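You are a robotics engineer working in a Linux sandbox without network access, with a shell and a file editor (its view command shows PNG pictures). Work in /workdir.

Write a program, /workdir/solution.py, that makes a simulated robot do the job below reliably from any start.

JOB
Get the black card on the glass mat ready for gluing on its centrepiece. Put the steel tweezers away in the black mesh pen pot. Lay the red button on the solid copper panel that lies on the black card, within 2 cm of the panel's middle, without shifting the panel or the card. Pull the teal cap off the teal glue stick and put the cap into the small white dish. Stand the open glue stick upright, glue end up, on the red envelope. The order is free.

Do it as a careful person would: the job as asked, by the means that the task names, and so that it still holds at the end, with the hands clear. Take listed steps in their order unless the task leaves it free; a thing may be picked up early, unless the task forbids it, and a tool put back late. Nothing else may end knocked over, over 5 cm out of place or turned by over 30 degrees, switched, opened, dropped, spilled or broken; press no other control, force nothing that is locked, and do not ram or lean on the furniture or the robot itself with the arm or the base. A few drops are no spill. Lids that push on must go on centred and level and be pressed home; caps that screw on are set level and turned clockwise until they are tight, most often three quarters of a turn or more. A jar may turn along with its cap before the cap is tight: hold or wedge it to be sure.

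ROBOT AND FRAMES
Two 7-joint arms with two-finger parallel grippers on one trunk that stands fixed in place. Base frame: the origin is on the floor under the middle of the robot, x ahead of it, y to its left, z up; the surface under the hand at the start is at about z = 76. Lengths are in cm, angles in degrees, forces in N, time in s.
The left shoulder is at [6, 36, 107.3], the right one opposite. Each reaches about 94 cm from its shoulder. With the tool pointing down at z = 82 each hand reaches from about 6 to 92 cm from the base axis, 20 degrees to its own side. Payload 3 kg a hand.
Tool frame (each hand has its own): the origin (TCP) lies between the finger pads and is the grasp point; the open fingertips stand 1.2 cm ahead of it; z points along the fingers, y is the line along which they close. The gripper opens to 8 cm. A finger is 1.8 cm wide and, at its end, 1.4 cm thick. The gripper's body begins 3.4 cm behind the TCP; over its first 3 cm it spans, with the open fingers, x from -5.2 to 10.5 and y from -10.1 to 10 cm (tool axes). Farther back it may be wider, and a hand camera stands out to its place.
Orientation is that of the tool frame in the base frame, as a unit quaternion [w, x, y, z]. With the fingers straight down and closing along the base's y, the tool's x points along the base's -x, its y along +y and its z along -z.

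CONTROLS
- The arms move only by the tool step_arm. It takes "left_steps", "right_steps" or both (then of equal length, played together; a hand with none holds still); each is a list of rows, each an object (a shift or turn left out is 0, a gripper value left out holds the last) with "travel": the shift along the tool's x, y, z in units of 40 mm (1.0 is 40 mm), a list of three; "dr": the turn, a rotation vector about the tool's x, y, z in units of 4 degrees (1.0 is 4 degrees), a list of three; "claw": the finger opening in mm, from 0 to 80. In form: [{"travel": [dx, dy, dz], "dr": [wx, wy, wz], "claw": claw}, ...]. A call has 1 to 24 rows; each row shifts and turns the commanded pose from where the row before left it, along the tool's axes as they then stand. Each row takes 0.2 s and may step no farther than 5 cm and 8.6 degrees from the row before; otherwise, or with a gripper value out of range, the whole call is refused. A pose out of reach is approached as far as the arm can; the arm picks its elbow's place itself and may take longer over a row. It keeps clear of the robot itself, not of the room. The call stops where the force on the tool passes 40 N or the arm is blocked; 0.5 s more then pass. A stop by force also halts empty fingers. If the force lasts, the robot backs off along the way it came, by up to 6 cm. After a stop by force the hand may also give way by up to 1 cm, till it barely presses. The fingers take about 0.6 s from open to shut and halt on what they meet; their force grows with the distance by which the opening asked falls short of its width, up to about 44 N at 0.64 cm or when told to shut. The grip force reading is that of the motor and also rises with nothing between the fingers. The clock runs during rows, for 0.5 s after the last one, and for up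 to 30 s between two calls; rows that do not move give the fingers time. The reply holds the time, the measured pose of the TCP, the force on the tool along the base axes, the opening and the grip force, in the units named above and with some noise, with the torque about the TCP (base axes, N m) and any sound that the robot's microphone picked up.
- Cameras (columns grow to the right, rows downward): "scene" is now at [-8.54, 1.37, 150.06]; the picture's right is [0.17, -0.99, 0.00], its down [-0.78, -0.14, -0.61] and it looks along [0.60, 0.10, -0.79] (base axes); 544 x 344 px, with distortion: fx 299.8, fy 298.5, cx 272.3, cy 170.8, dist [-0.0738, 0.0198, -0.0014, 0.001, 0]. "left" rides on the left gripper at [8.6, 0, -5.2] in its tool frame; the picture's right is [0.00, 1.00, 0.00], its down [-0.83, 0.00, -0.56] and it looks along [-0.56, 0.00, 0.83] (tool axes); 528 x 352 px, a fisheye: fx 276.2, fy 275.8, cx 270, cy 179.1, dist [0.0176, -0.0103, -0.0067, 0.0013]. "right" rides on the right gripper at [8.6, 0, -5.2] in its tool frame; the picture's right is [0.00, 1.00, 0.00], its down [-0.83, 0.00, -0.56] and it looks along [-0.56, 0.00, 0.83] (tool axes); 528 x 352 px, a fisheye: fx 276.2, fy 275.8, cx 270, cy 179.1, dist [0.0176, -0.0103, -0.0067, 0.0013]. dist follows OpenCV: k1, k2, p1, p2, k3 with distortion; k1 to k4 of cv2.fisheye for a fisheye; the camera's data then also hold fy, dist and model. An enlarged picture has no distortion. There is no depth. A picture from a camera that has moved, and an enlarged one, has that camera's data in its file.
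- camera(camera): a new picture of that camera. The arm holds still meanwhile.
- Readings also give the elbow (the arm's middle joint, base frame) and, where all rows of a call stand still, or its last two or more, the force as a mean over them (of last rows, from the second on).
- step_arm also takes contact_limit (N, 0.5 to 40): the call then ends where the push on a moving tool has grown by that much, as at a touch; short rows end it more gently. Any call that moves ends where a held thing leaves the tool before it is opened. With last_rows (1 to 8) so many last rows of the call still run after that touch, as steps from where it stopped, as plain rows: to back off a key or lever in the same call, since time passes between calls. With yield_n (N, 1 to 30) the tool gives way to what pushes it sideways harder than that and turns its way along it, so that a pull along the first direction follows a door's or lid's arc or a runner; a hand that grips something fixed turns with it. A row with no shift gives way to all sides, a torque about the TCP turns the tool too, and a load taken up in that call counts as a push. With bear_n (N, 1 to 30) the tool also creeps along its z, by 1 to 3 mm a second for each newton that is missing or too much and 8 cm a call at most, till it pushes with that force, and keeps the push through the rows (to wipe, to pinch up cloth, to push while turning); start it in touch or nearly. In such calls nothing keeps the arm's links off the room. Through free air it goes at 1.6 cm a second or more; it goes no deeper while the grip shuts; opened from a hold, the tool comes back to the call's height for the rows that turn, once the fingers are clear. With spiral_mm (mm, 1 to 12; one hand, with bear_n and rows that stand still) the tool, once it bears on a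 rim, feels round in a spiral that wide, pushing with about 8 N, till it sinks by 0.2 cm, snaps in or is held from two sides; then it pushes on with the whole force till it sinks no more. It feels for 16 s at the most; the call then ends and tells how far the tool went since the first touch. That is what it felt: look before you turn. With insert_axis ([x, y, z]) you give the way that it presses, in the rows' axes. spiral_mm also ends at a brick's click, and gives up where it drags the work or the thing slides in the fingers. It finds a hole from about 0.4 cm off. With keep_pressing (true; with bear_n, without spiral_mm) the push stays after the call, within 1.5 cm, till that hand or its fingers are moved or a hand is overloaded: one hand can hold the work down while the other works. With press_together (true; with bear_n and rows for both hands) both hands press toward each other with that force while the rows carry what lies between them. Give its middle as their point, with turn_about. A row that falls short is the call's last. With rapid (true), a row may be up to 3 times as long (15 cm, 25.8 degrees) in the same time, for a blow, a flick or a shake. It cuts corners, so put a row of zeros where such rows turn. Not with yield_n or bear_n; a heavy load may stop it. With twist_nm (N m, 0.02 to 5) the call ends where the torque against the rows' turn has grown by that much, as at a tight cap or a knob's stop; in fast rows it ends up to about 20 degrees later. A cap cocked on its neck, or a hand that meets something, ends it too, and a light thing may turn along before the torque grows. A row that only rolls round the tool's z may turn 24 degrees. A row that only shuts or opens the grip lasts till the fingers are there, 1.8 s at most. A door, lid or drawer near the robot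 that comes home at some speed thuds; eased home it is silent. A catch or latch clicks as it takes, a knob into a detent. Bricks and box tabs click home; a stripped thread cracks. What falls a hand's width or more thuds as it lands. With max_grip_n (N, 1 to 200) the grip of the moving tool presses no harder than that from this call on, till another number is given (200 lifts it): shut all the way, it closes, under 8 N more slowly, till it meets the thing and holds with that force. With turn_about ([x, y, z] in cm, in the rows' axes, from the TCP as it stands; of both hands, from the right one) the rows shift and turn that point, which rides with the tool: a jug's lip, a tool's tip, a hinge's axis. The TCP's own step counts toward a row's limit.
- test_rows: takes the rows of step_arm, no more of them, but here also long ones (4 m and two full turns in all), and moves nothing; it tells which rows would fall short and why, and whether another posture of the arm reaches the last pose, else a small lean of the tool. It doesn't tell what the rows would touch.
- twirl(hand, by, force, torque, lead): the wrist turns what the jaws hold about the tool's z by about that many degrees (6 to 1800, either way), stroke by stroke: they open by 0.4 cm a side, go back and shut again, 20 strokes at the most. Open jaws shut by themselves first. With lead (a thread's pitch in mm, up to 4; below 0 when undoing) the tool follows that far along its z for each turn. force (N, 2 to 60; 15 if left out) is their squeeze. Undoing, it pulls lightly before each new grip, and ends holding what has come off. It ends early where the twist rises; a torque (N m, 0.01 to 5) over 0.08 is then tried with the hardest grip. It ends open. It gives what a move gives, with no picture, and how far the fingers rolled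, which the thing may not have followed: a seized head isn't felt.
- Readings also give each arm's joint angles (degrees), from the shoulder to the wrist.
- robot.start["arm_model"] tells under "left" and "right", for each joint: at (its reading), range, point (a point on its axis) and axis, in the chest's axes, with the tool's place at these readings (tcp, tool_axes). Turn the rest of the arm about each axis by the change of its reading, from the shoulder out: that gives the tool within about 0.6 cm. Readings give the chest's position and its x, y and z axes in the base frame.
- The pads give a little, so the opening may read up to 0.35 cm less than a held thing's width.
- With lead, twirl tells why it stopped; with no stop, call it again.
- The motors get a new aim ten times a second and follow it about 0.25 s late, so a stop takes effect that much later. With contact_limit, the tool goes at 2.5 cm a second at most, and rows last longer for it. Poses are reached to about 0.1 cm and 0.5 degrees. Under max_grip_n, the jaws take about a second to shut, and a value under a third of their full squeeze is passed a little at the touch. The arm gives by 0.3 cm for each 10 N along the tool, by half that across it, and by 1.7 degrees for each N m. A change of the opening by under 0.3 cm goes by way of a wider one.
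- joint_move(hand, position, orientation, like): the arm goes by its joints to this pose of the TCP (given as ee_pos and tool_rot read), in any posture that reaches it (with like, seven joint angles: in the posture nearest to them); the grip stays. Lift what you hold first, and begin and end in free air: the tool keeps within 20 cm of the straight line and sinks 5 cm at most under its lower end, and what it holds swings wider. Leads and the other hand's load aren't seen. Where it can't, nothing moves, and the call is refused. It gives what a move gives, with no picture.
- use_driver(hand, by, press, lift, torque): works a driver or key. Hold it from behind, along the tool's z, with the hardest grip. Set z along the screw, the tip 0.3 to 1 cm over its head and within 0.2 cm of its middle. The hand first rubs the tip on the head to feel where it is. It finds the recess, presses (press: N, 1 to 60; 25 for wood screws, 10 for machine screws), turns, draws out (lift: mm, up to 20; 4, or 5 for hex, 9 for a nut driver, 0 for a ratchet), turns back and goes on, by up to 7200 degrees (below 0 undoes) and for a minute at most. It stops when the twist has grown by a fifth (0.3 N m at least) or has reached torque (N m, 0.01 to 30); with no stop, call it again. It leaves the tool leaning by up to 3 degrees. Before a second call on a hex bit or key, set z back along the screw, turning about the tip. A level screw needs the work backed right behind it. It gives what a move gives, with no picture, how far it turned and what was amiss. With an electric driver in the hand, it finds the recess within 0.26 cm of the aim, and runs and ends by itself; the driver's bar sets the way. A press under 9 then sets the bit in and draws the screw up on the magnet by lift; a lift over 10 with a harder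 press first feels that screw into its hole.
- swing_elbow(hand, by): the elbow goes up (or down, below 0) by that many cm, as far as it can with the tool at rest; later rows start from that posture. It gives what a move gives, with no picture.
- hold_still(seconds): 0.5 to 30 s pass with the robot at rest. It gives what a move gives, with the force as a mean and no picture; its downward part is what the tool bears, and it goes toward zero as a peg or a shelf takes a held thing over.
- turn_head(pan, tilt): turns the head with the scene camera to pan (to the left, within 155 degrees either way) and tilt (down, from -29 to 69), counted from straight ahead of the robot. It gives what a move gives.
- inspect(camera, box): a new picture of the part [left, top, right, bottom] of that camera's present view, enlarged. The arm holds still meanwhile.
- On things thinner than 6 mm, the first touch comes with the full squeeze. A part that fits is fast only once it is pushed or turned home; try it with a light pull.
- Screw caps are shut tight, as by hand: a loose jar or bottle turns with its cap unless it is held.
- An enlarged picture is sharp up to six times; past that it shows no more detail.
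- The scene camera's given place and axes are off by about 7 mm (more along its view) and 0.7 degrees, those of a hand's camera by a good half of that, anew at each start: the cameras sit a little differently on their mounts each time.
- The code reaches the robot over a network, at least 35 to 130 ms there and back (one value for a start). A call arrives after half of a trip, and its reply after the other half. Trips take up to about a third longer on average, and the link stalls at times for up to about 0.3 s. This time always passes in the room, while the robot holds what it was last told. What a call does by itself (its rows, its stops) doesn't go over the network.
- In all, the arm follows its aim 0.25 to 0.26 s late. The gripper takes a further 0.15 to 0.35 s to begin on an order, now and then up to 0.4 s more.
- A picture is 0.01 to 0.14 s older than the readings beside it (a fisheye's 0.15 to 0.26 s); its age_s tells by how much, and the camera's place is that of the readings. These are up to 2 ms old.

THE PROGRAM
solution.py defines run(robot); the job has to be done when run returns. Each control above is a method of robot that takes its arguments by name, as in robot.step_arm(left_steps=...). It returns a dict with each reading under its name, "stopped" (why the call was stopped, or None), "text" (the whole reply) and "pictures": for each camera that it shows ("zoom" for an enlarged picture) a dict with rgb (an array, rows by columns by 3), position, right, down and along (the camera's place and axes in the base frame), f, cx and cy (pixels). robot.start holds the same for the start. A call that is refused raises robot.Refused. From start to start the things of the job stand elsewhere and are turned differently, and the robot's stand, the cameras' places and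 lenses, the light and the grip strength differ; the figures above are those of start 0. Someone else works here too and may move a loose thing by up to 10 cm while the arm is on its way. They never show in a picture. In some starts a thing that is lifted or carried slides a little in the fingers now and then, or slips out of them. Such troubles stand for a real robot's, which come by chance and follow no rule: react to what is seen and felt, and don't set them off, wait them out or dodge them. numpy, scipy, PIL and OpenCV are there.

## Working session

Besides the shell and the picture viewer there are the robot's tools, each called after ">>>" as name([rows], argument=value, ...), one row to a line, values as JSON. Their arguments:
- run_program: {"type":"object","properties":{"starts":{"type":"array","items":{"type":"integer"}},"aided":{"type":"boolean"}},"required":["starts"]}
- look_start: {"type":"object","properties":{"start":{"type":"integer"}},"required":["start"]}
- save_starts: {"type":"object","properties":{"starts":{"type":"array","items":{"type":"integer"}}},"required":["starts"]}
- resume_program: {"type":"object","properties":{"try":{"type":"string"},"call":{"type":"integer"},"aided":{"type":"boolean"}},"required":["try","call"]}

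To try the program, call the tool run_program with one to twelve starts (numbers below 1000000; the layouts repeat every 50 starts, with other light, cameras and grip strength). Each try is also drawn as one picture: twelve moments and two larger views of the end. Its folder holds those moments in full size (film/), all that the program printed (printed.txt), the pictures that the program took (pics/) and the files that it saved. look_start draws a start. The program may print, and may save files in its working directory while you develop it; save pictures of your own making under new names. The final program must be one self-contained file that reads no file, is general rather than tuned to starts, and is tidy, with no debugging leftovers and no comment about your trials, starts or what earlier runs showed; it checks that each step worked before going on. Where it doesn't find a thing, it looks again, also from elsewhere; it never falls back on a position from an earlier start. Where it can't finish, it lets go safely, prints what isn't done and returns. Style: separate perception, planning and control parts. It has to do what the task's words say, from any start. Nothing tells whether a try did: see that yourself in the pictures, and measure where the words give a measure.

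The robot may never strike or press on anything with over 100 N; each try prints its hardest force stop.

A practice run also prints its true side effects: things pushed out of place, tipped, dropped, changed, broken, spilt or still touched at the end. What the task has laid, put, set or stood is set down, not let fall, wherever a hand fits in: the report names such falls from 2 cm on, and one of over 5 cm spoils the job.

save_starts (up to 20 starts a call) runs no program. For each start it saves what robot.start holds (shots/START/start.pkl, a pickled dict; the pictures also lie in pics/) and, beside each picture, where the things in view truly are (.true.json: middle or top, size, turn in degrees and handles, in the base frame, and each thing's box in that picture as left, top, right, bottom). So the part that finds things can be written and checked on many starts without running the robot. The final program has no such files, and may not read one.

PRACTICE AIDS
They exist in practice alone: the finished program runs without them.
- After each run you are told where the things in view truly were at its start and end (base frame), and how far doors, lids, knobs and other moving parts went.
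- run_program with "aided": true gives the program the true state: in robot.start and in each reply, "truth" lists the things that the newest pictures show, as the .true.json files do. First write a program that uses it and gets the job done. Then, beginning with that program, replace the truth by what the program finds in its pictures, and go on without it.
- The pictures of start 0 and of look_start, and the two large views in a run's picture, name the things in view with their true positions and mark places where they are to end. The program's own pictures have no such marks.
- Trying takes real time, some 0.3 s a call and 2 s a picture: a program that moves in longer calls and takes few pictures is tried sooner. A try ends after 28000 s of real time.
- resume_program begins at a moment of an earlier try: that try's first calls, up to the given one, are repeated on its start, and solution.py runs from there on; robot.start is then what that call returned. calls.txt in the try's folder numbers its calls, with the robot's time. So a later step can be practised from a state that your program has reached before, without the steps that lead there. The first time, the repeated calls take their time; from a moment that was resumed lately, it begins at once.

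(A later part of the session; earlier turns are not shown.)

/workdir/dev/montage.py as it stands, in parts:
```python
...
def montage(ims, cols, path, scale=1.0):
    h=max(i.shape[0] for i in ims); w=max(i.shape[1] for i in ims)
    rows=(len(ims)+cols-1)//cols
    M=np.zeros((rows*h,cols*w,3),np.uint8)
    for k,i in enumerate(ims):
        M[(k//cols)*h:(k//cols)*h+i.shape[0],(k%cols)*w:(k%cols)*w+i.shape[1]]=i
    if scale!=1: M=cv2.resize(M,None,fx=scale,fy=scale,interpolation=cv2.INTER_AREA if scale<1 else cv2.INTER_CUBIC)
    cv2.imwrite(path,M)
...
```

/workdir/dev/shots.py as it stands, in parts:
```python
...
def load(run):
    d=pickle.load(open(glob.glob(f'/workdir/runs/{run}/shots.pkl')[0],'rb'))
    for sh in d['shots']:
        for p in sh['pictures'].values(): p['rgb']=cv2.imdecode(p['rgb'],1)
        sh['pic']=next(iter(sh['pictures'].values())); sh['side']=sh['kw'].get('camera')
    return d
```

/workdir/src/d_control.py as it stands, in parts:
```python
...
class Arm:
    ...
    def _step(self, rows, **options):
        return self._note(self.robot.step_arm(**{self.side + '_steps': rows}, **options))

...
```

>>> run_program(starts=[0,1,2,3,4,5], aided=true)

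```text
start 0: the program ran to its end; ended at 573 s after 232 calls; force stops 0; side effects: glue stick/cap tipped; bead dish was pushed out of place; bead dish was dropped, not set down; picture: runs/012_start0/film.png
truly, at the start (base frame, cm): steel craft tweezers middle [76.6, -2.2, 76.8], turned -122.0 degrees; pen pot middle [27.4, -3.6, 80.9], turned 25.0 degrees; button middle [37.0, -6.4, 76.2], turned -4.0 degrees; copper spacer panel middle [58.7, 19.5, 76.6], turned -93.0 degrees; glue stick middle [45.0, -8.0, 80.3], turned -90.0 degrees; small dish middle [55.9, -5.7, 77.7], turned -97.0 degrees; red envelope middle [40.7, 32.1, 76.0], turned 83.0 degrees; glue stick cap middle [45.0, -8.0, 84.1], turned -90.0 degrees; yellow gel pen cap middle [30.8, -2.6, 86.8], turned 25.0 degrees; red gel pen cap middle [30.4, -1.6, 86.7], turned 26.0 degrees; black card panel middle [58.7, 19.7, 76.5], turned -94.0 degrees; white background panel middle [61.5, -20.0, 76.0], turned -92.0 degrees; yellow gel pen middle [28.3, -3.8, 82.3], turned 25.0 degrees; red gel pen middle [27.8, -2.8, 82.3], turned 26.0 degrees; copper art deco frame middle [59.6, 9.6, 76.5], turned -95.0 degrees; glass craft mat middle [69.1, 19.7, 76.2], turned -90.0 degrees
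truly, at the end (base frame, cm): steel craft tweezers middle [26.4, -4.9, 81.5], turned -40.0 degrees; pen pot middle [27.4, -3.6, 80.9], turned 25.0 degrees; button middle [60.3, 17.9, 76.8], turned -94.0 degrees; copper spacer panel middle [60.6, 17.6, 76.6], turned -109.0 degrees; glue stick middle [40.7, 31.9, 80.4], turned -178.0 degrees; small dish middle [66.2, 23.6, 77.7], turned -78.0 degrees; red envelope middle [40.7, 32.1, 76.0], turned 83.0 degrees; craft glue bottle middle [42.7, -52.0, 77.5], turned -90.0 degrees; white insert paper middle [59.0, -55.5, 76.0]; glue stick cap middle [39.6, 28.2, 77.2], turned 121.0 degrees; cream card base middle [57.5, -35.5, 76.0], turned -88.0 degrees; sliding press bed middle [69.4, 70.0, 81.3], slid to 0.0 (shut 0.0, open 17.0)
truly, parts that move: sliding press bed slides from 0 (shut) to 170 (open) mm: 0 at the start, 0 to 0 on the way, 0 at the end; tweezer leg turns from 0 (shut) to 4 (open) degrees: -0 at the start, -0 to 0.1 on the way, -0 at the end
[30] holding the button
[40] set the button down
[48] ~~ look: tweezers seen [76.18 -2.83 76.78] true [76.6, -2.2, 76.8]
[52] holding the tweezers
[57] ~~ tweezers in right off [-0.94 -0.04  0.07] tilt 28
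[58] ~~ tweezers in right off [-0.94 -0.04  0.07] tilt 28
[80] set the tweezers down
[90] holding the stick
[102] pulled the cap off
[104] ~~ stick in left off [-0.49 -0.04  0.17] tilt 0
[106] ~~ stick in left off [-0.5  -0.01  0.17] tilt 0
[111] set the stick down
[111] setback: no way to reach it clear of other things
[111] setback: no way to reach it clear of other things
[111] setback: no way to reach it clear of other things
[111] setback: no way to reach it clear of other things
[120] set the cap down
[128] holding the cap
[129] setback: the cap slipped out of the right hand
[160] holding the cap
[169] ~~ small dish moved [55.9 -5.7 77.7] -> [55.8, -5.7, 89.6]
[169] setback: the cap is not where it was set down
[172] ~~ small dish moved [55.8 -5.7 89.6] -> [52.8, 22.1, 97.9]
[174] ~~ small dish moved [52.8 22.1 97.9] -> [35.8, 22.1, 97.9]
[177] ~~ small dish moved [35.8 22.1 97.9] -> [46.2, 21.9, 97.8]
[181] ~~ small dish moved [46.2 21.9 97.8] -> [35.8, 54.1, 98.9]
[192] ~~ small dish moved [35.8 54.1 98.9] -> [41.2, 28.3, 95.9]
[193] heard thud, thud
[194] ~~ copper spacer panel moved [58.7 19.5 76.6] -> [60.6, 17.6, 76.6]
[194] ~~ small dish moved [41.2 28.3 95.9] -> [66.2, 23.6, 77.7]
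[194] ~~ black card panel moved [58.7 19.7 76.5] -> [60.9, 18.8, 76.5]
[196] ~~ copper art deco frame moved [59.6  9.6 76.5] -> [59.6, 9.3, 76.5]
[211] the panel is nowhere to be seen
[211] setback: no way to reach it clear of other things
[211] setback: no way to reach it clear of other things
[211] setback: no way to reach it clear of other things
[232] done: the button on the middle of the copper panel
[232] done: the tweezers in the pen pot
[232] done: the open glue stick upright on the envelope
[232] NOT done: the cap in the dish
cpu 160.5

start 1: the program ran to its end; ended at 324 s after 144 calls; force stops 0; side effects: none; picture: runs/012_start1/film.png
truly, at the start (base frame, cm): steel craft tweezers middle [81.6, -17.2, 76.8], turned -122.0 degrees; pen pot middle [48.3, 1.8, 80.9], turned 177.0 degrees; button middle [28.9, 9.5, 76.2], turned -86.0 degrees; copper spacer panel middle [63.7, 4.5, 76.6], turned -93.0 degrees; glue stick middle [50.0, -23.0, 80.3], turned -90.0 degrees; small dish middle [66.1, -20.1, 77.7], turned -33.0 degrees; red envelope middle [43.0, 22.7, 76.0], turned 15.0 degrees; short lamp head middle [75.8, -32.5, 133.6], turned to 0.0 degrees (shut -60.0, open 60.0); glue stick cap middle [50.0, -23.0, 84.1], turned -90.0 degrees; yellow gel pen cap middle [44.8, 2.5, 86.8], turned 177.0 degrees; red gel pen cap middle [44.7, 1.4, 86.7], turned 177.0 degrees; yellow gel pen middle [47.6, 2.4, 82.3], turned 177.0 degrees; long lamp head middle [80.3, 35.1, 133.6], turned to 0.0 degrees (shut -60.0, open 60.0); red gel pen middle [47.5, 1.3, 82.3], turned 177.0 degrees; black card panel middle [63.7, 4.7, 76.5], turned -94.0 degrees; clear glue cap middle [77.7, 16.1, 78.1], turned -90.0 degrees
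truly, at the end (base frame, cm): steel craft tweezers middle [49.9, 2.6, 81.6], turned 115.0 degrees; pen pot middle [48.3, 1.8, 80.9], turned 177.0 degrees; button middle [63.8, 4.1, 76.8], turned -131.0 degrees; copper spacer panel middle [63.7, 4.5, 76.6], turned -93.0 degrees; glue stick middle [43.1, 23.0, 80.4], turned -120.0 degrees; small dish middle [66.1, -20.1, 77.7], turned -33.0 degrees; red envelope middle [43.0, 22.7, 76.0], turned 15.0 degrees; craft glue bottle middle [47.7, -67.0, 77.5], turned -90.0 degrees; cream card base middle [62.5, -50.5, 76.0], turned -88.0 degrees; ruler middle [56.5, 77.0, 76.1], turned -89.0 degrees; white insert paper middle [64.0, -70.5, 76.0]; sliding press bed middle [74.4, 55.0, 81.3], slid to 0.0 (shut 0.0, open 17.0); white background panel middle [66.5, -35.0, 76.0], turned -92.0 degrees
truly, parts that move: short lamp head turns from -60 (shut) to 60 (open) degrees: 0 at the start, 0 to 0 on the way, 0 at the end; long lamp head turns from -60 (shut) to 60 (open) degrees: 0 at the start, 0 to 0 on the way, 0 at the end; sliding press bed slides from 0 (shut) to 170 (open) mm: 0 at the start, 0 to 0 on the way, 0 at the end; tweezer leg turns from 0 (shut) to 4 (open) degrees: -0 at the start, -0 to -0 on the way, -0 at the end
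[30] holding the button
[40] set the button down
[52] holding the tweezers
[58] ~~ tweezers in right off [-0.42  0.04  0.03] tilt 48
[59] ~~ tweezers in right off [-0.42  0.04  0.03] tilt 48
[79] set the tweezers down
[88] holding the stick
[101] pulled the cap off
[110] set the stick down
[114] ~~ cap in right off [0.89 0.05 0.34] tilt 7
[116] ~~ cap in right off [0.78 0.05 0.34] tilt 7
[121] set the cap down
[144] done: the button on the middle of the copper panel
[144] done: the tweezers in the pen pot
[144] done: the open glue stick upright on the envelope
[144] done: the cap in the dish
cpu 76.6

start 2: the program ran to its end; ended at 312 s after 147 calls; force stops 0; side effects: none; picture: runs/012_start2/film.png
truly, at the start (base frame, cm): steel craft tweezers middle [71.6, -7.2, 76.8], turned -122.0 degrees; pen pot middle [29.7, 9.5, 80.9], turned -86.0 degrees; button middle [25.4, 27.9, 76.2], turned -116.0 degrees; copper spacer panel middle [53.7, 14.5, 76.6], turned -93.0 degrees; glue stick middle [40.0, -13.0, 80.3], turned -90.0 degrees; small dish middle [58.2, -11.0, 77.7], turned 3.0 degrees; red envelope middle [34.9, 26.0, 76.0], turned -74.0 degrees; glue stick cap middle [40.0, -13.0, 84.1], turned -90.0 degrees; red gel pen cap middle [30.5, 6.0, 86.7], turned -86.0 degrees; yellow gel pen cap middle [29.4, 5.9, 86.8], turned -86.0 degrees; copper art deco frame middle [54.6, 4.6, 76.5], turned -95.0 degrees; tweezer leg middle [71.8, -6.8, 77.1], turned to -0.0 degrees (shut 0.0, open 4.0); white background panel middle [56.5, -25.0, 76.0], turned -92.0 degrees; cream greeting label middle [65.5, -23.5, 76.0], turned -87.0 degrees; red gel pen middle [30.3, 8.8, 82.3], turned -86.0 degrees; yellow gel pen middle [29.2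, 8.7, 82.3], turned -86.0 degrees
truly, at the end (base frame, cm): steel craft tweezers middle [30.4, 10.8, 81.5], turned -33.0 degrees; pen pot middle [29.7, 9.5, 80.9], turned -86.0 degrees; button middle [53.4, 14.6, 76.8], turned -160.0 degrees; copper spacer panel middle [53.7, 14.5, 76.6], turned -93.0 degrees; glue stick middle [34.9, 26.0, 80.4], turned 150.0 degrees; small dish middle [58.2, -11.0, 77.7], turned 3.0 degrees; red envelope middle [34.9, 26.0, 76.0], turned -74.0 degrees; craft glue bottle middle [37.7, -57.0, 77.5], turned -90.0 degrees; white insert paper middle [54.0, -60.5, 76.0]; cream card base middle [52.5, -40.5, 76.0], turned -88.0 degrees; sliding press bed middle [64.4, 65.0, 81.3], slid to 0.0 (shut 0.0, open 17.0); press crank middle [72.0, 61.8, 85.1], turned to 0.0 degrees (shut 0.0, open 360.0); lid middle [73.0, -57.0, 81.5], turned -90.0 degrees; ruler middle [46.5, 87.0, 76.1], turned -89.0 degrees; white background panel middle [56.5, -25.0, 76.0], turned -92.0 degrees; gold beads jar middle [73.0, -57.0, 78.9], turned -90.0 degrees
truly, parts that move: tweezer leg turns from 0 (shut) to 4 (open) degrees: -0 at the start, -0 to 0.2 on the way, -0 at the end; sliding press bed slides from 0 (shut) to 170 (open) mm: 0 at the start, 0 to 0 on the way, 0 at the end; press crank turns from 0 (shut) to 360 (open) degrees: 0 at the start, 0 to 0 on the way, 0 at the end
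[23] REFUSED joint_move it found no way there; nothing moved
[31] holding the button
[41] set the button down
[53] holding the tweezers
[59] ~~ tweezers in right off [-0.4   0.02  0.05] tilt 30
[60] ~~ tweezers in right off [-0.4   0.02  0.05] tilt 30
[82] set the tweezers down
[92] holding the stick
[104] pulled the cap off
[113] set the stick down
[123] set the cap down
[147] done: the button on the middle of the copper panel
[147] done: the tweezers in the pen pot
[147] done: the open glue stick upright on the envelope
[147] done: the cap in the dish
cpu 69.5

start 3: the program ran to its end; ended at 316 s after 138 calls; force stops 0; side effects: none; picture: runs/012_start3/film.png
truly, at the start (base frame, cm): steel craft tweezers middle [76.6, -12.2, 76.8], turned -122.0 degrees; pen pot middle [34.9, 5.2, 80.9], turned 147.0 degrees; button middle [39.2, -5.8, 76.2], turned -171.0 degrees; copper spacer panel middle [58.7, 9.5, 76.6], turned -93.0 degrees; glue stick middle [45.0, -18.0, 80.3], turned -90.0 degrees; small dish middle [61.1, -14.1, 77.7], turned -34.0 degrees; red envelope middle [38.7, 24.9, 76.0], turned 167.0 degrees; glue stick cap middle [45.0, -18.0, 84.1], turned -90.0 degrees; yellow gel pen cap middle [32.2, 7.6, 86.8], turned 147.0 degrees; red gel pen cap middle [31.6, 6.7, 86.7], turned 147.0 degrees; yellow gel pen middle [34.6, 6.0, 82.3], turned 147.0 degrees; red gel pen middle [34.0, 5.1, 82.3], turned 147.0 degrees; black card panel middle [58.7, 9.7, 76.5], turned -94.0 degrees; copper art deco frame middle [59.6, -0.4, 76.5], turned -95.0 degrees
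truly, at the end (base frame, cm): steel craft tweezers middle [36.4, 4.0, 81.6], turned -131.0 degrees; pen pot middle [34.9, 5.2, 80.9], turned 147.0 degrees; button middle [58.6, 9.7, 76.8], turned 144.0 degrees; copper spacer panel middle [58.7, 9.5, 76.6], turned -93.0 degrees; glue stick middle [38.9, 25.1, 80.4], turned 105.0 degrees; small dish middle [61.1, -14.1, 77.7], turned -34.0 degrees; red envelope middle [38.7, 24.9, 76.0], turned 167.0 degrees; craft glue bottle middle [42.7, -62.0, 77.5], turned -90.0 degrees; cream card base middle [57.5, -45.5, 76.0], turned -88.0 degrees; white insert paper middle [59.0, -65.5, 76.0]; sliding press bed middle [69.4, 60.0, 81.3], slid to 0.0 (shut 0.0, open 17.0); ruler middle [51.5, 82.0, 76.1], turned -89.0 degrees; white background panel middle [61.5, -30.0, 76.0], turned -92.0 degrees; press crank middle [77.0, 56.8, 85.1], turned to 0.0 degrees (shut 0.0, open 360.0); kraft gift tag middle [70.5, -38.5, 76.0], turned -94.0 degrees
truly, parts that move: sliding press bed slides from 0 (shut) to 170 (open) mm: 0 at the start, 0 to 0 on the way, 0 at the end; press crank turns from 0 (shut) to 360 (open) degrees: 0 at the start, 0 to 0 on the way, 0 at the end; tweezer leg turns from 0 (shut) to 4 (open) degrees: -0 at the start, -0 to 0.1 on the way, -0 at the end
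[30] holding the button
[40] set the button down
[49] holding the tweezers
[72] set the tweezers down
[82] holding the stick
[94] pulled the cap off
[96] ~~ stick in left off [ 0.48 -0.04 -0.23] tilt 0
[96] ~~ cap in right off [ 0.47 -0.02 -0.35] tilt 0
[98] ~~ stick in left off [ 0.45 -0.01 -0.25] tilt 0
[98] ~~ cap in right off [ 0.47 -0.01 -0.35] tilt 0
[103] ~~ cap in right off [ 0.47 -0.03 -0.35] tilt 0
[103] set the stick down
[107] ~~ cap in right off [ 0.42  0.01 -0.37] tilt 0
[114] set the cap down
[138] done: the button on the middle of the copper panel
[138] done: the tweezers in the pen pot
[138] done: the open glue stick upright on the envelope
[138] done: the cap in the dish
cpu 69.8

start 4: the program ran to its end; ended at 338 s after 146 calls; force stops 0; side effects: none; picture: runs/012_start4/film.png
truly, at the start (base frame, cm): steel craft tweezers middle [76.6, -12.2, 76.8], turned -122.0 degrees; pen pot middle [44.1, -5.1, 80.9], turned 135.0 degrees; button middle [35.5, 0.4, 76.2], turned -74.0 degrees; copper spacer panel middle [58.7, 9.5, 76.6], turned -93.0 degrees; glue stick middle [45.0, -18.0, 80.3], turned -90.0 degrees; small dish middle [63.9, -15.0, 77.7], turned -4.0 degrees; red envelope middle [40.0, 22.5, 76.0], turned 107.0 degrees; glue stick cap middle [45.0, -18.0, 84.1], turned -90.0 degrees; red gel pen cap middle [41.2, -3.0, 86.7], turned 135.0 degrees; yellow gel pen cap middle [41.9, -2.2, 86.8], turned 135.0 degrees; red gel pen middle [43.2, -5.0, 82.3], turned 135.0 degrees; yellow gel pen middle [44.0, -4.2, 82.3], turned 135.0 degrees; clear glue cap middle [72.7, 21.1, 78.1], turned -90.0 degrees; white background panel middle [61.5, -30.0, 76.0], turned -92.0 degrees; black card panel middle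 [58.7, 9.7, 76.5], turned -94.0 degrees; copper offcut middle [76.3, 30.5, 76.6], turned 70.0 degrees
truly, at the end (base frame, cm): steel craft tweezers middle [45.8, -5.9, 81.6], turned 68.0 degrees; pen pot middle [44.1, -5.1, 80.9], turned 135.0 degrees; button middle [59.0, 9.4, 76.8], turned -80.0 degrees; copper spacer panel middle [58.7, 9.5, 76.6], turned -93.0 degrees; glue stick middle [40.0, 22.7, 80.4], turned 165.0 degrees; small dish middle [63.9, -15.0, 77.7], turned -4.0 degrees; red envelope middle [40.0, 22.5, 76.0], turned 107.0 degrees; craft glue bottle middle [42.7, -62.0, 77.5], turned -90.0 degrees; cream card base middle [57.5, -45.5, 76.0], turned -88.0 degrees; white insert paper middle [59.0, -65.5, 76.0]; sliding press bed middle [69.4, 60.0, 81.3], slid to 0.0 (shut 0.0, open 17.0); ruler middle [51.5, 82.0, 76.1], turned -89.0 degrees; white background panel middle [61.5, -30.0, 76.0], turned -92.0 degrees; press crank middle [77.0, 56.8, 85.1], turned to 0.0 degrees (shut 0.0, open 360.0); kraft gift tag middle [70.5, -38.5, 76.0], turned -94.0 degrees
truly, parts that move: sliding press bed slides from 0 (shut) to 170 (open) mm: 0 at the start, 0 to 0 on the way, 0 at the end; press crank turns from 0 (shut) to 360 (open) degrees: 0 at the start, 0 to 0 on the way, 0 at the end; tweezer leg turns from 0 (shut) to 4 (open) degrees: -0 at the start, -0 to 0.1 on the way, -0 at the end
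[31] holding the button
[41] set the button down
[57] holding the tweezers
[80] set the tweezers down
[90] holding the stick
[103] pulled the cap off
[105] ~~ cap in right off [ 0.46  0.03 -0.29] tilt 1
[107] ~~ stick in left off [ 0.43  0.05 -0.31] tilt 0
[107] ~~ cap in right off [ 0.46  0.03 -0.29] tilt 1
[112] ~~ cap in right off [ 0.47 -0.08 -0.29] tilt 1
[112] set the stick down
[116] ~~ cap in right off [ 0.51 -0.04 -0.3 ] tilt 1
[118] ~~ cap in right off [ 0.46 -0.03 -0.3 ] tilt 1
[123] set the cap down
[146] done: the button on the middle of the copper panel
[146] done: the tweezers in the pen pot
[146] done: the open glue stick upright on the envelope
[146] done: the cap in the dish
cpu 73.2

start 5: the program ran to its end; ended at 425 s after 189 calls; force stops 0; side effects: none; picture: runs/012_start5/film.png
truly, at the start (base frame, cm): steel craft tweezers middle [71.6, -2.1, 76.8], turned -122.0 degrees; pen pot middle [36.1, 12.2, 80.9], turned -95.0 degrees; button middle [40.7, 38.5, 76.2], turned 26.0 degrees; copper spacer panel middle [53.7, 19.5, 76.6], turned -93.0 degrees; glue stick middle [40.0, -8.0, 80.3], turned -90.0 degrees; small dish middle [52.1, -4.6, 77.7], turned -14.0 degrees; red envelope middle [30.5, 28.6, 76.0], turned 106.0 degrees; glue stick cap middle [40.0, -8.0, 84.1], turned -90.0 degrees; red gel pen cap middle [36.3, 8.6, 86.7], turned -95.0 degrees; yellow gel pen cap middle [35.2, 8.7, 86.8], turned -95.0 degrees; red gel pen middle [36.6, 11.4, 82.3], turned -95.0 degrees; yellow gel pen middle [35.5, 11.5, 82.3], turned -95.0 degrees; copper art deco frame middle [54.6, 9.6, 76.5], turned -95.0 degrees; white background panel middle [56.5, -20.0, 76.0], turned -92.0 degrees; cream greeting label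 middle [65.5, -18.5, 76.0], turned -87.0 degrees; black card panel middle [53.7, 19.7, 76.5], turned -94.0 degrees
truly, at the end (base frame, cm): steel craft tweezers middle [37.6, 10.2, 82.1], turned 69.0 degrees; pen pot middle [36.1, 12.2, 80.9], turned -95.0 degrees; button middle [53.8, 19.3, 76.8], turned 27.0 degrees; copper spacer panel middle [53.7, 19.5, 76.6], turned -93.0 degrees; glue stick middle [30.8, 28.7, 80.4], turned 67.0 degrees; small dish middle [52.1, -4.6, 77.7], turned -14.0 degrees; red envelope middle [30.5, 28.6, 76.0], turned 106.0 degrees; craft glue bottle middle [37.7, -52.0, 77.5], turned -90.0 degrees; white insert paper middle [54.0, -55.5, 76.0]; cream card base middle [52.5, -35.5, 76.0], turned -88.0 degrees; sliding press bed middle [64.4, 70.0, 81.3], slid to 0.0 (shut 0.0, open 17.0); press crank middle [72.0, 66.8, 85.1], turned to 0.0 degrees (shut 0.0, open 360.0); lid middle [73.0, -52.0, 81.5], turned -90.0 degrees; gold beads jar middle [73.0, -52.0, 78.9], turned -90.0 degrees; copper offcut middle [71.3, 40.5, 76.6], turned 70.0 degrees; clear glue cap middle [67.7, 31.1, 78.1], turned -90.0 degrees
truly, parts that move: sliding press bed slides from 0 (shut) to 170 (open) mm: 0 at the start, 0 to 0 on the way, 0 at the end; press crank turns from 0 (shut) to 360 (open) degrees: 0 at the start, 0 to 0 on the way, 0 at the end; tweezer leg turns from 0 (shut) to 4 (open) degrees: -0 at the start, -0 to 0.1 on the way, -0 at the end
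[31] setback: missed the button
[33] things have changed on the way to the button; planning anew
[41] holding the button
[51] set the button down
[63] holding the tweezers
[69] ~~ tweezers in right off [-0.44  0.03  0.12] tilt 30
[70] ~~ tweezers in right off [-0.44  0.03  0.12] tilt 30
[92] set the tweezers down
[102] setback: the stick slipped out of the right hand
[132] holding the stick
[145] pulled the cap off
[147] ~~ stick in left off [ 0.45 -0.09 -0.09] tilt 0
[149] ~~ stick in left off [ 0.42 -0.04 -0.1 ] tilt 0
[154] set the stick down
[165] set the cap down
[189] done: the button on the middle of the copper panel
[189] done: the tweezers in the pen pot
[189] done: the open glue stick upright on the envelope
[189] done: the cap in the dish
cpu 103.1
```

```bash
cd /workdir && awk '/^9[0-9] |^1[0-6][0-9] |^17[0-2] /{p=1} /^173 /{p=0} p' runs/012_start0/calls.log | grep -v "survey>tour" | cut -c1-235 | sed 's/step_arm //; s/joint_move /JM /'
```

```text
90 t=206.1 work>pick>retreat>move right [44.91, -8.32, 92.11] gap 2.32 F [-1.3, 0.9, -0.5] J [13, 20, 12, 116, 24, 81, 29]  
91 t=211.7 pull_cap>meet>go_to>move right [44.17, 19.81, 88.16] gap 2.32 F [0.0, 0.3, -0.2] J [33, 33, 26, 111, 81, 13, 64]  
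92 t=212.9 carry_on>pull_cap>meet>open left [35.99, 54.0, 99.98] gap 4.96 F [0.2, -0.3, -0.5] J [-24, -30, -8, 160, -5, 50, -27]  
93 t=215.6 JM meet>travel><genexpr>>swing left [43.99, 32.25, 88.42] gap 4.96 F [0.5, 0.3, -0.7] J [-14, 14, -6, 145, 65, 80, 20]  
94 t=216.8 carry_on>pull_cap>meet>move left [44.05, 26.6, 86.31] gap 4.96 F [-0.4, -0.1, 0.6] J [-10, 16, -2, 146, 73, 75, 18]  
95 t=216.8 camera pull_cap>meet>look_at_load>take | stick in right: off [-0.04 -0.03 -0.04] tilt 0
96 t=216.8 camera pull_cap>meet>look_at_load>take | stick in right: off [-0.04 -0.03 -0.04] tilt 0
97 t=219.9 carry_on>pull_cap>meet>creep left [44.14, 23.61, 85.8] gap 4.96 F [-0.7, 0.3, 0.4] J [-7, 16, 1, 147, 78, 72, 17]  
98 t=222.2 carry_on>pull_cap>meet>creep left [44.12, 19.93, 84.54] gap 4.96 F [0.3, 0.2, 0.1] J [-5, 19, 4, 146, 83, 70, 16]  
99 t=223.9 carry_on>pull_cap>meet>grip left [44.11, 19.94, 84.54] gap 2.36 F [-0.1, 0.0, -0.6] J [-5, 19, 4, 146, 83, 70, 16]  
100 t=225.8 work>carry_on>pull_cap>move right [44.09, 19.97, 89.21] gap 2.32 F [-0.2, -1.6, -0.1] J [34, 32, 25, 112, 79, 14, 66]  pop
101 t=227.4 work>carry_on>pull_cap>move right [43.92, 19.91, 91.63] gap 2.32 F [-0.5, -1.2, -0.2] J [34, 28, 24, 114, 76, 15, 71]  
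102 t=228.9 work>carry_on>pull_cap>move right [44.1, 15.69, 95.76] gap 2.31 F [0.4, -0.3, 0.4] J [31, 18, 23, 121, 74, 20, 74]  
103 t=234.1 put_in_place>home_in>go_to>move left [42.58, 38.98, 88.38] gap 2.36 F [-0.2, 0.0, 0.5] J [-18, 21, -10, 133, 46, 91, 17]  
104 t=234.1 camera home_in>look_again>close_look>take | stick in left: off [-0.49 -0.04  0.17] tilt 0 | cap in right: off [-0.37  0.02  0.33] tilt 0
     locate black 7.4 1 [27.57 -3.36 76.  ] 0.62 / 0.50
     locate red 9.9 18 [40.78 32.04 76.  ] 0.98 / 0.62
105 t=239.8 carry_on>put_in_place>home_in>creep left [40.71, 32.07, 82.49] gap 2.36 F [0.5, 0.6, -0.4] J [-13, 25, -5, 139, 54, 81, 12]  
106 t=239.8 camera home_in>look_again>close_look>take | stick in left: off [-0.5  -0.01  0.17] tilt 0 | cap in right: off [-0.37  0.03  0.33] tilt 0
     locate black 7.4 1 [27.62 -3.21 76.  ] 0.66 / 0.50
     locate red 9.9 18 [40.82 32.   76.  ] 0.96 / 0.62
107 t=242.6 carry_on>put_in_place>set_down>creep left [40.81, 32.03, 81.41] gap 2.36 F [-0.6, -1.1, -0.2] J [-13, 27, -5, 138, 54, 80, 12]  
108 t=244.5 put_in_place>set_down>feel_down>creep left [40.91, 32.03, 81.02] gap 2.36 F [0.1, 0.0, 0.3] J [-13, 28, -5, 138, 54, 80, 11] stopped in row 6 (left hand): the force on the tool changed by as much as was asked; the 
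109 t=245.8 put_in_place>set_down>back_off>open left [40.8, 32.03, 81.04] gap 4.18 F [0.9, 0.0, -0.2] J [-13, 28, -5, 138, 54, 80, 11]  
110 t=248.3 set_down>back_off>retreat>move left [41.97, 36.6, 89.63] gap 4.18 F [-0.4, 0.0, 0.4] J [-16, 17, -9, 137, 47, 89, 19]  
111 t=248.3 camera set_down>look_again>close_look>take | cap in right: off [-0.36  0.01  0.32] tilt 0
     locate black 7.4 1 [27.57 -3.31 76.  ] 0.74 / 0.50
     locate teal 5.2 1 [40.78 31.96 76.  ] 0.71 / 0.48
112 t=254.0 JM swing>travel><genexpr>>swing left [37.51, 45.75, 93.34] gap 4.18 F [0.0, 0.1, -0.1] J [-17, -7, -11, 148, 21, 70, -4]  
113 t=255.6 JM swing>travel><genexpr>>swing left [36.02, 53.99, 100.0] gap 4.18 F [0.0, 0.0, -0.3] J [-24, -30, -8, 159, -5, 51, -27]  
114 t=259.3 carry_on>put_aside>go_to>move right [38.22, -20.11, 88.87] gap 2.3 F [-0.2, -0.9, -0.1] J [12, 13, 11, 132, 4, 80, 6]  
115 t=263.6 work>carry_on>put_aside>creep right [38.23, -19.96, 79.92] gap 2.3 F [-0.2, 1.3, -0.5] J [13, 26, 10, 131, 2, 69, 7]  
116 t=265.2 carry_on>put_aside>set_down>creep right [38.28, -20.01, 78.78] gap 2.3 F [-0.9, -0.2, 0.2] J [13, 27, 10, 130, 2, 68, 7]  
117 t=267.4 put_aside>set_down>feel_down>creep right [38.3, -19.99, 78.21] gap 2.3 F [0.0, 0.2, 0.9] J [13, 28, 10, 130, 2, 67, 7] stopped in row 8 (right hand): the force on the tool changed by as much as was asked; the comma
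118 t=268.7 put_aside>set_down>back_off>open right [38.22, -20.01, 78.24] gap 4.11 F [0.4, -0.2, -0.5] J [13, 28, 10, 130, 2, 67, 7]  
119 t=271.2 set_down>back_off>retreat>move right [41.62, -19.12, 88.8] gap 4.11 F [0.1, 0.4, -0.6] J [12, 18, 11, 124, 3, 82, 7]  
120 t=271.2 camera set_down>look_again>close_look>take
     locate black 7.4 1 [27.57 -4.01 76.  ] 0.78 / 0.50
     locate teal 5.2 1 None 0.00 / 0.48
     locate teal 2.1 1 [ 38.03 -20.02  77.65] 0.84 / 0.58
121 t=274.0 work>pick>home_in>open right [41.61, -19.11, 88.8] gap 4.59 F [0.2, 0.3, 0.5] J [12, 18, 11, 124, 3, 82, 7]  
122 t=276.1 JM swing>travel><genexpr>>swing right [38.0, -20.0, 92.37] gap 4.59 F [0.9, 0.9, -0.1] J [11, -18, 17, 163, 9, 35, -40]  
123 t=276.1 camera home_in>look_again>close_look>take
     locate black 7.4 1 [27.47 -3.91 76.  ] 0.75 / 0.50
     locate teal 5.2 1 None 0.00 / 0.48
     locate teal 2.1 1 [ 38.03 -20.12  77.65] 0.73 / 0.58
124 t=282.0 work>pick>home_in>creep right [38.08, -20.0, 81.71] gap 4.59 F [0.2, 0.8, -0.8] J [8, 5, 17, 163, -6, 12, -29]  
125 t=282.0 camera home_in>look_again>close_look>take
     locate black 7.4 1 [27.17 -3.71 76.  ] 0.66 / 0.50
     locate teal 5.2 1 None 0.00 / 0.48
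     locate teal 2.1 1 [ 38.13 -20.12  77.65] 0.62 / 0.58
126 t=285.4 _run_code>work>pick>creep right [38.08, -20.01, 78.3] gap 4.59 F [0.6, -0.4, -0.3] J [14, 13, 8, 161, -17, 6, -21]  
127 t=286.7 _run_code>work>pick>grip right [38.08, -20.01, 78.32] gap 2.31 F [-0.2, 0.7, 1.5] J [14, 13, 8, 161, -17, 6, -21]  
128 t=288.6 work>pick>retreat>move right [38.05, -20.03, 85.75] gap 2.32 F [0.2, 0.4, 0.0] J [8, -5, 20, 164, 5, 21, -37]  
129 t=289.8 put_in_place>home_in>go_to>move right [38.1, -19.99, 85.76] gap 0.0 F [0.8, 0.4, 0.2] J [8, -5, 20, 164, 5, 21, -37] stopped in row 1 (right hand): the held thing left the tool; the commanded pose is now the measur
130 t=292.3 JM swing>travel><genexpr>>swing right [36.1, -53.97, 100.0] gap 0.0 F [0.9, -0.4, -0.3] J [-24, -30, -8, 160, -5, 50, -27]  
132 t=295.6 JM swing>travel><genexpr>>swing left [53.03, 21.9, 98.96] gap 7.98 F [-0.2, -0.4, -0.1] J [8, -3, 9, 136, 0, 48, 17]  
134 t=297.8 JM swing>travel><genexpr>>swing left [35.97, 21.97, 98.99] gap 7.98 F [-0.2, 0.0, -0.6] J [14, -34, 11, 163, 8, 50, 19]  
136 t=301.5 JM swing>travel><genexpr>>swing left [40.9, 21.56, 99.48] gap 7.98 F [1.1, 0.0, 0.1] J [15, -24, 8, 155, 5, 48, -71]  
137 t=304.5 JM swing>travel><genexpr>>swing left [46.03, 22.0, 99.03] gap 7.98 F [0.1, -0.4, 0.6] J [16, -15, 4, 148, 1, 47, -162]  
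139 t=309.0 JM swing>travel><genexpr>>swing left [35.97, 54.04, 100.0] gap 7.98 F [-1.0, 0.1, 0.3] J [-24, -30, -7, 160, -5, 51, -27]  
141 t=314.1 JM swing>travel><genexpr>>swing right [60.18, -40.13, 99.49] gap 8.01 F [-0.6, 0.5, 0.0] J [-6, 4, 3, 125, -6, 51, 0]  
142 t=316.9 JM swing>travel><genexpr>>swing right [71.0, -8.07, 99.04] gap 8.01 F [-1.3, -0.2, 0.5] J [17, 33, 8, 84, -4, 64, 26]  
144 t=320.1 JM swing>travel><genexpr>>swing right [53.03, -7.97, 99.04] gap 8.01 F [-0.4, -0.3, -0.2] J [20, 6, 11, 124, -1, 50, 32]  
146 t=322.2 JM swing>travel><genexpr>>swing right [35.95, -7.99, 99.02] gap 8.01 F [0.5, -0.9, -0.3] J [26, -18, 17, 150, 7, 47, 37]  
148 t=325.7 JM swing>travel><genexpr>>swing right [40.86, -7.57, 99.22] gap 8.01 F [0.1, -0.3, 0.0] J [25, -11, 14, 143, 4, 48, -54]  
149 t=328.7 JM swing>travel><genexpr>>swing right [46.01, -8.03, 98.99] gap 8.01 F [-0.1, -0.2, 0.3] J [29, -4, 6, 136, 1, 47, -146]  
     locate black 7.4 1 [27.37 -3.71 76.  ] 0.78 / 0.50
     locate teal 5.2 1 [40.78 31.91 76.  ] 0.66 / 0.48
     locate teal 5.0 1 [39.72 31.19 76.  ] 0.28 / 0.48
     locate teal 5.2 30 [42.54 29.95 77.25] 0.34 / 0.55
     locate teal 5.0 30 [ 34.44 -27.23  77.25] 0.36 / 0.55
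     locate white 5.6 1 [55.87 -5.76 76.5 ] 0.91 / 0.58
     locate teal 2.1 1 [ 38.12 -22.41  77.65] 0.59 / 0.58
     locate teal 2.1 30 [ 37.87 -22.36  77.25] 0.73 / 0.65
     locate red 9.9 18 [40.71 32.12 76.  ] 0.99 / 0.62
     locate copper 7.0 18 [58.67 19.39 76.6 ] 0.95 / 0.60
     locate red 1.1 1 [58.59 19.38 76.5 ] 1.00 / 0.55
     locate steel 7.0 60 None 0.00 / 0.62
151 t=345.8 work>pick>home_in>open left [35.98, 54.02, 99.99] gap 4.53 F [0.2, 0.9, -0.3] J [-24, -30, -7, 160, -5, 51, -27]  
152 t=349.4 JM swing>travel><genexpr>>swing right [35.96, -54.0, 99.97] gap 8.01 F [-0.3, -0.7, -0.8] J [-24, -30, -7, 160, -4, 50, -28]  
153 t=351.3 JM swing>travel><genexpr>>swing left [56.14, 23.0, 99.38] gap 4.53 F [-0.2, -0.3, -0.6] J [6, 1, 10, 130, -10, 51, -42]  
154 t=353.0 JM swing>travel><genexpr>>swing left [37.9, -22.37, 91.48] gap 4.53 F [0.0, -0.1, -0.1] J [43, 32, 21, 99, -14, 52, -56]  
155 t=353.0 camera home_in>look_again>close_look>take
     locate black 7.4 1 [27.87 -3.91 76.  ] 0.68 / 0.50
     locate teal 5.2 1 None 0.00 / 0.48
     locate teal 2.1 30 [ 38.17 -22.76  77.25] 0.78 / 0.65
156 t=359.3 work>pick>home_in>creep left [38.14, -22.69, 81.0] gap 4.53 F [0.1, 0.7, 0.5] J [46, 43, 17, 98, -17, 42, -48]  
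157 t=359.3 camera home_in>look_again>close_look>take
     locate black 7.4 1 [ 19.47 -15.31  76.  ] 0.40 / 0.50
     locate teal 5.2 1 None 0.00 / 0.48
     locate teal 2.1 30 [ 38.07 -22.66  77.25] 0.74 / 0.65
158 t=362.7 _run_code>work>pick>creep left [37.93, -22.74, 77.35] gap 4.53 F [0.2, 0.4, -0.5] J [46, 47, 16, 97, -19, 39, -48]  
159 t=364.7 _run_code>work>pick>grip left [37.92, -22.74, 77.34] gap 2.26 F [0.0, -0.2, -0.3] J [46, 47, 16, 97, -19, 39, -48]  
160 t=366.6 work>pick>retreat>move left [37.91, -22.71, 84.95] gap 2.26 F [0.1, 0.1, 0.0] J [44, 39, 19, 99, -17, 46, -50]  
161 t=369.6 put_in_place>home_in>go_to>move left [55.64, -5.9, 89.52] gap 2.26 F [0.5, -0.2, -0.6] J [29, 30, 12, 104, -8, 47, -45]  
162 t=369.6 camera home_in>look_again>close_look>take | cap in left: off [0.05 0.06 0.03] tilt 90
     locate black 7.4 1 [27.87 -3.61 76.  ] 0.72 / 0.50
     locate teal 5.2 1 None 0.00 / 0.48
     locate white 5.6 1 [55.92 -5.76 76.5 ] 0.95 / 0.58
163 t=375.0 carry_on>put_in_place>home_in>creep left [55.75, -5.97, 80.66] gap 2.27 F [-0.8, -0.6, 0.5] J [31, 39, 9, 103, -9, 38, -44]  
164 t=375.0 camera home_in>look_again>close_look>take | cap in left: off [0.02 0.05 0.07] tilt 90
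     locate black 7.4 1 None 0.00 / 0.50
     locate teal 5.2 1 None 0.00 / 0.48
     locate white 5.6 1 [55.97 -5.71 76.5 ] 0.75 / 0.58
165 t=377.5 carry_on>put_in_place>set_down>creep left [55.91, -5.98, 79.54] gap 2.27 F [-0.8, 0.5, 0.1] J [31, 41, 9, 103, -10, 37, -44]  
166 t=380.4 put_in_place>set_down>feel_down>creep left [55.87, -5.91, 78.62] gap 2.27 F [-0.6, 0.9, -0.7] J [32, 42, 9, 102, -10, 36, -44] stopped in row 11 (left hand): the force on the tool changed by as much as was asked; t
167 t=381.6 put_in_place>set_down>back_off>open left [55.86, -5.91, 78.62] gap 3.95 F [0.4, 0.1, -0.3] J [32, 42, 9, 102, -10, 36, -44]  
168 t=384.3 set_down>back_off>retreat>move left [55.79, -5.84, 90.55] gap 3.95 F [0.0, -0.1, -1.2] J [29, 29, 12, 104, -8, 48, -45]  
169 t=384.3 camera set_down>look_again>close_look>take
     locate black 7.4 1 [27.92 -3.51 76.  ] 0.75 / 0.50
     locate teal 5.2 1 None 0.00 / 0.48
     locate teal 2.1 30 [ 55.77 -19.06  77.25] 0.44 / 0.65
171 t=393.4 JM swing>travel><genexpr>>swing left [52.98, 22.0, 98.96] gap 4.19 F [-0.5, 0.8, -0.9] J [13, -4, 4, 136, 1, 48, 16]  
```

```bash
cd /workdir && cat > dev/t8.py <<'E'
from pv import *
# t8.py run callnumber... : shows the shots
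d=load(sys.argv[1]); ns=[int(a) for a in sys.argv[2:]]
ims=[]
for sh in d['shots']:
    if sh['n'] in ns:
        ims.append(sh['pic']['rgb'][...,::-1].copy())
        print(sh['n'],{k:(t['centre'],t.get('tilt'),t.get('size')) for k,t in sh['truth'].items() if k in('small dish','glue stick cap')})
montage(ims,3,'view/a.png',1.0)
E
dev/py dev/t8.py 012_start0 164 169 172
```

```text
164 {'small dish': ([55.9, -5.7, 77.7], 0, [11.0, 11.0, 2.4]), 'glue stick cap': ([55.8, -5.8, 80.5], 90, [2.5, 2.5, 3.3])}
169 {'small dish': ([55.8, -5.7, 89.6], 0, [11.0, 11.0, 2.4]), 'glue stick cap': ([56.2, -5.7, 90.3], 90, [2.5, 2.5, 3.3])}
172 {'small dish': ([52.8, 22.1, 97.9], 7, [11.0, 11.0, 2.4]), 'glue stick cap': ([52.9, 22.5, 98.6], 96, [2.5, 2.5, 3.3])}
```

View /workdir/view/a.png

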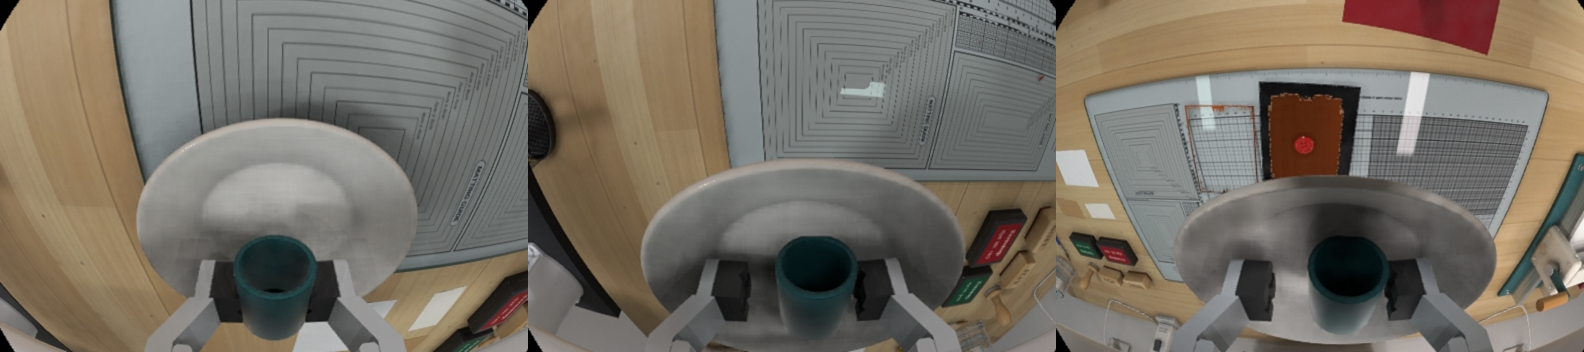

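```bash
cd /workdir && awk '/^2[4-9] |^3[0-9] |^9[6-9] |^10[0-3] |^12[2-9] |^13[0-3] /{p=1} /^4[0-9] |^104 |^134 /{p=0} p' runs/012_start5/calls.log | grep -v "survey>tour\|locate black\|travel" | cut -c1-225 | sed 's/step_arm //; s/joint_move /JM /'; dev/py - <<'E'
from pv import *
d=load('012_start5')
for sh in d['shots']:
    if sh['n']<42 and 'button' in sh['truth']: print(sh['n'],sh['truth']['button']['centre'])
E
```

```text
24 t=63.4 camera home_in>look_again>close_look>take
     locate teal 5.0 1 None 0.00 / 0.48
     locate red 1.1 1 [40.75 38.42 76.  ] 0.90 / 0.55
25 t=69.0 work>pick>home_in>creep left [40.65, 38.49, 80.61] gap 4.18 F [-0.4, -1.0, 0.6] J [9, 6, -11, 164, 7, 10, -69]  
26 t=69.0 camera home_in>look_again>close_look>take
     locate teal 5.0 1 None 0.00 / 0.48
     locate red 1.1 1 [37.4  47.32 76.  ] 0.52 / 0.55
27 t=71.3 _run_code>work>pick>creep left [40.66, 38.48, 77.93] gap 4.18 F [0.2, 0.0, 0.3] J [4, 13, -5, 163, 13, 5, -74]  
28 t=73.8 work>pick>feel_down>creep left [40.69, 38.48, 77.23] gap 4.18 F [-0.8, 1.0, 0.2] J [3, 14, -3, 162, 14, 3, -74] stopped in row 9 (left hand): the force on the tool changed by as much as was asked; the comma
29 t=75.1 _run_code>work>pick>grip left [40.7, 38.48, 77.22] gap 0.0 F [-0.3, 0.3, 0.6] J [3, 14, -3, 162, 14, 3, -74]  
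30 t=76.5 work>pick>back_off>open left [40.67, 38.46, 77.23] gap 4.2 F [0.0, 0.2, 0.4] J [3, 14, -3, 162, 14, 3, -74]  
31 t=78.9 pick>back_off>retreat>move left [40.64, 38.48, 89.21] gap 4.2 F [-0.5, 0.1, -1.2] J [8, -14, -13, 165, -7, 28, -60]  
32 t=83.6 pick>home_in>go_to>move left [40.69, 38.47, 91.21] gap 4.2 F [0.0, 0.3, -0.2] J [5, -18, -10, 165, -6, 32, -45]  
33 t=83.6 camera home_in>look_again>close_look>take
     locate teal 5.0 1 [39.45 -6.48 76.  ] 0.27 / 0.48
     locate red 1.1 1 [37.4  47.27 76.  ] 0.87 / 0.55
34 t=89.8 pick>home_in>go_to>move left [37.27, 47.31, 91.28] gap 4.2 F [0.0, 0.4, 0.0] J [-6, -21, -16, 168, -10, 33, -43]  
35 t=89.8 camera home_in>look_again>close_look>take
     locate teal 5.0 1 [41.   -8.28 76.  ] 0.03 / 0.48
     locate red 1.1 1 [37.3  47.27 76.  ] 0.90 / 0.55
36 t=95.5 work>pick>home_in>creep left [37.27, 47.31, 80.62] gap 4.2 F [-0.3, 0.9, -0.1] J [-2, 5, -15, 167, 10, 8, -57]  
37 t=95.5 camera home_in>look_again>close_look>take
     locate teal 5.0 1 None 0.00 / 0.48
     locate red 1.1 1 [37.25 47.27 76.  ] 0.80 / 0.55
38 t=98.1 _run_code>work>pick>creep left [37.25, 47.31, 77.95] gap 4.2 F [-0.3, 0.4, 0.1] J [-10, 12, -5, 165, 21, 3, -65]  
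39 t=100.6 work>pick>feel_down>creep left [37.29, 47.29, 77.23] gap 4.2 F [0.3, -0.3, 1.0] J [-12, 14, -2, 165, 22, 2, -66] stopped in row 10 (left hand): the force on the tool changed by as much as was asked; the co
97 t=213.4 camera home_in>look_again>close_look>take
     locate teal 5.0 1 [40.1  -8.03 76.  ] 0.83 / 0.48
98 t=217.2 work>pick>home_in>creep right [43.22, -7.93, 87.49] gap 4.95 F [0.0, 0.3, -0.8] J [18, 27, 11, 114, 16, 81, 22]  
99 t=217.2 camera home_in>look_again>close_look>take
     locate teal 5.0 1 [39.9  -7.88 76.  ] 0.75 / 0.48
100 t=220.4 _run_code>work>pick>creep right [39.95, -7.83, 84.55] gap 4.95 F [-0.6, 0.3, -0.5] J [19, 26, 12, 120, 18, 75, 21]  
101 t=221.5 _run_code>work>pick>grip right [39.96, -7.84, 84.54] gap 2.46 F [-0.4, 0.2, 0.5] J [19, 26, 12, 120, 18, 75, 21]  
102 t=223.7 work>pick>retreat>move right [40.03, -7.77, 92.24] gap 0.0 F [-0.4, 0.6, -0.6] J [18, 18, 13, 119, 18, 84, 23] stopped in row 6 (right hand): the held thing left the tool; the commanded pose is now the me
     locate teal 5.2 1 [39.85 -7.63 76.  ] 0.45 / 0.48
     locate teal 5.0 1 [39.95 -7.63 76.  ] 0.65 / 0.48
     locate teal 5.2 30 [41.44 -7.89 77.25] 0.34 / 0.55
     locate teal 5.0 30 [45.02 -7.66 77.25] 0.38 / 0.55
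     locate white 5.6 1 [52.1  -4.58 76.5 ] 0.90 / 0.58
     locate red 9.9 18 [30.4  28.61 76.  ] 1.02 / 0.62
     locate copper 7.0 18 [53.65 19.47 76.6 ] 0.95 / 0.60
     locate red 1.1 1 [53.79 19.34 76.5 ] 1.01 / 0.55
     locate steel 7.0 60 [45.75 16.28 76.78] 0.41 / 0.62
125 t=284.4 work>pick>home_in>open right [46.02, -7.96, 99.0] gap 5.0 F [0.6, -0.3, 0.2] J [28, -4, 7, 136, 0, 48, -145]  
127 t=288.2 camera home_in>look_again>close_look>take
     locate teal 5.0 1 [40.1  -7.48 76.  ] 0.83 / 0.48
128 t=292.1 work>pick>home_in>creep right [40.9, -4.61, 87.5] gap 5.0 F [-0.2, 0.3, -0.3] J [36, 28, 14, 111, -23, 86, -13]  
129 t=292.1 camera home_in>look_again>close_look>take
     locate teal 5.0 1 [40.3  -7.68 76.  ] 0.75 / 0.48
130 t=295.0 _run_code>work>pick>creep right [40.4, -7.67, 84.49] gap 5.0 F [0.9, -0.8, -0.5] J [35, 28, 13, 117, -24, 80, -12]  
131 t=296.3 _run_code>work>pick>grip right [40.4, -7.67, 84.47] gap 2.29 F [-0.3, -0.5, -0.3] J [35, 28, 13, 117, -24, 80, -12]  
132 t=298.1 work>pick>retreat>move right [40.33, -7.63, 92.08] gap 2.29 F [0.2, -0.3, -1.2] J [34, 19, 14, 117, -22, 87, -16]  
133 t=305.6 pull_cap>meet>go_to>move right [36.76, 15.37, 99.92] gap 2.29 F [0.6, -0.5, -0.8] J [38, 10, 14, 124, 62, 44, 68]  
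4 [40.7, 38.5, 76.2]
6 [40.7, 38.5, 76.2]
9 [40.7, 38.5, 76.2]
13 [40.7, 38.5, 76.2]
15 [40.7, 38.5, 76.2]
17 [40.7, 38.5, 76.2]
20 [40.7, 38.5, 76.2]
24 [40.7, 38.5, 76.2]
26 [37.4, 47.3, 76.2]
33 [37.4, 47.3, 76.2]
35 [37.4, 47.3, 76.2]
37 [37.4, 47.3, 76.2]
```

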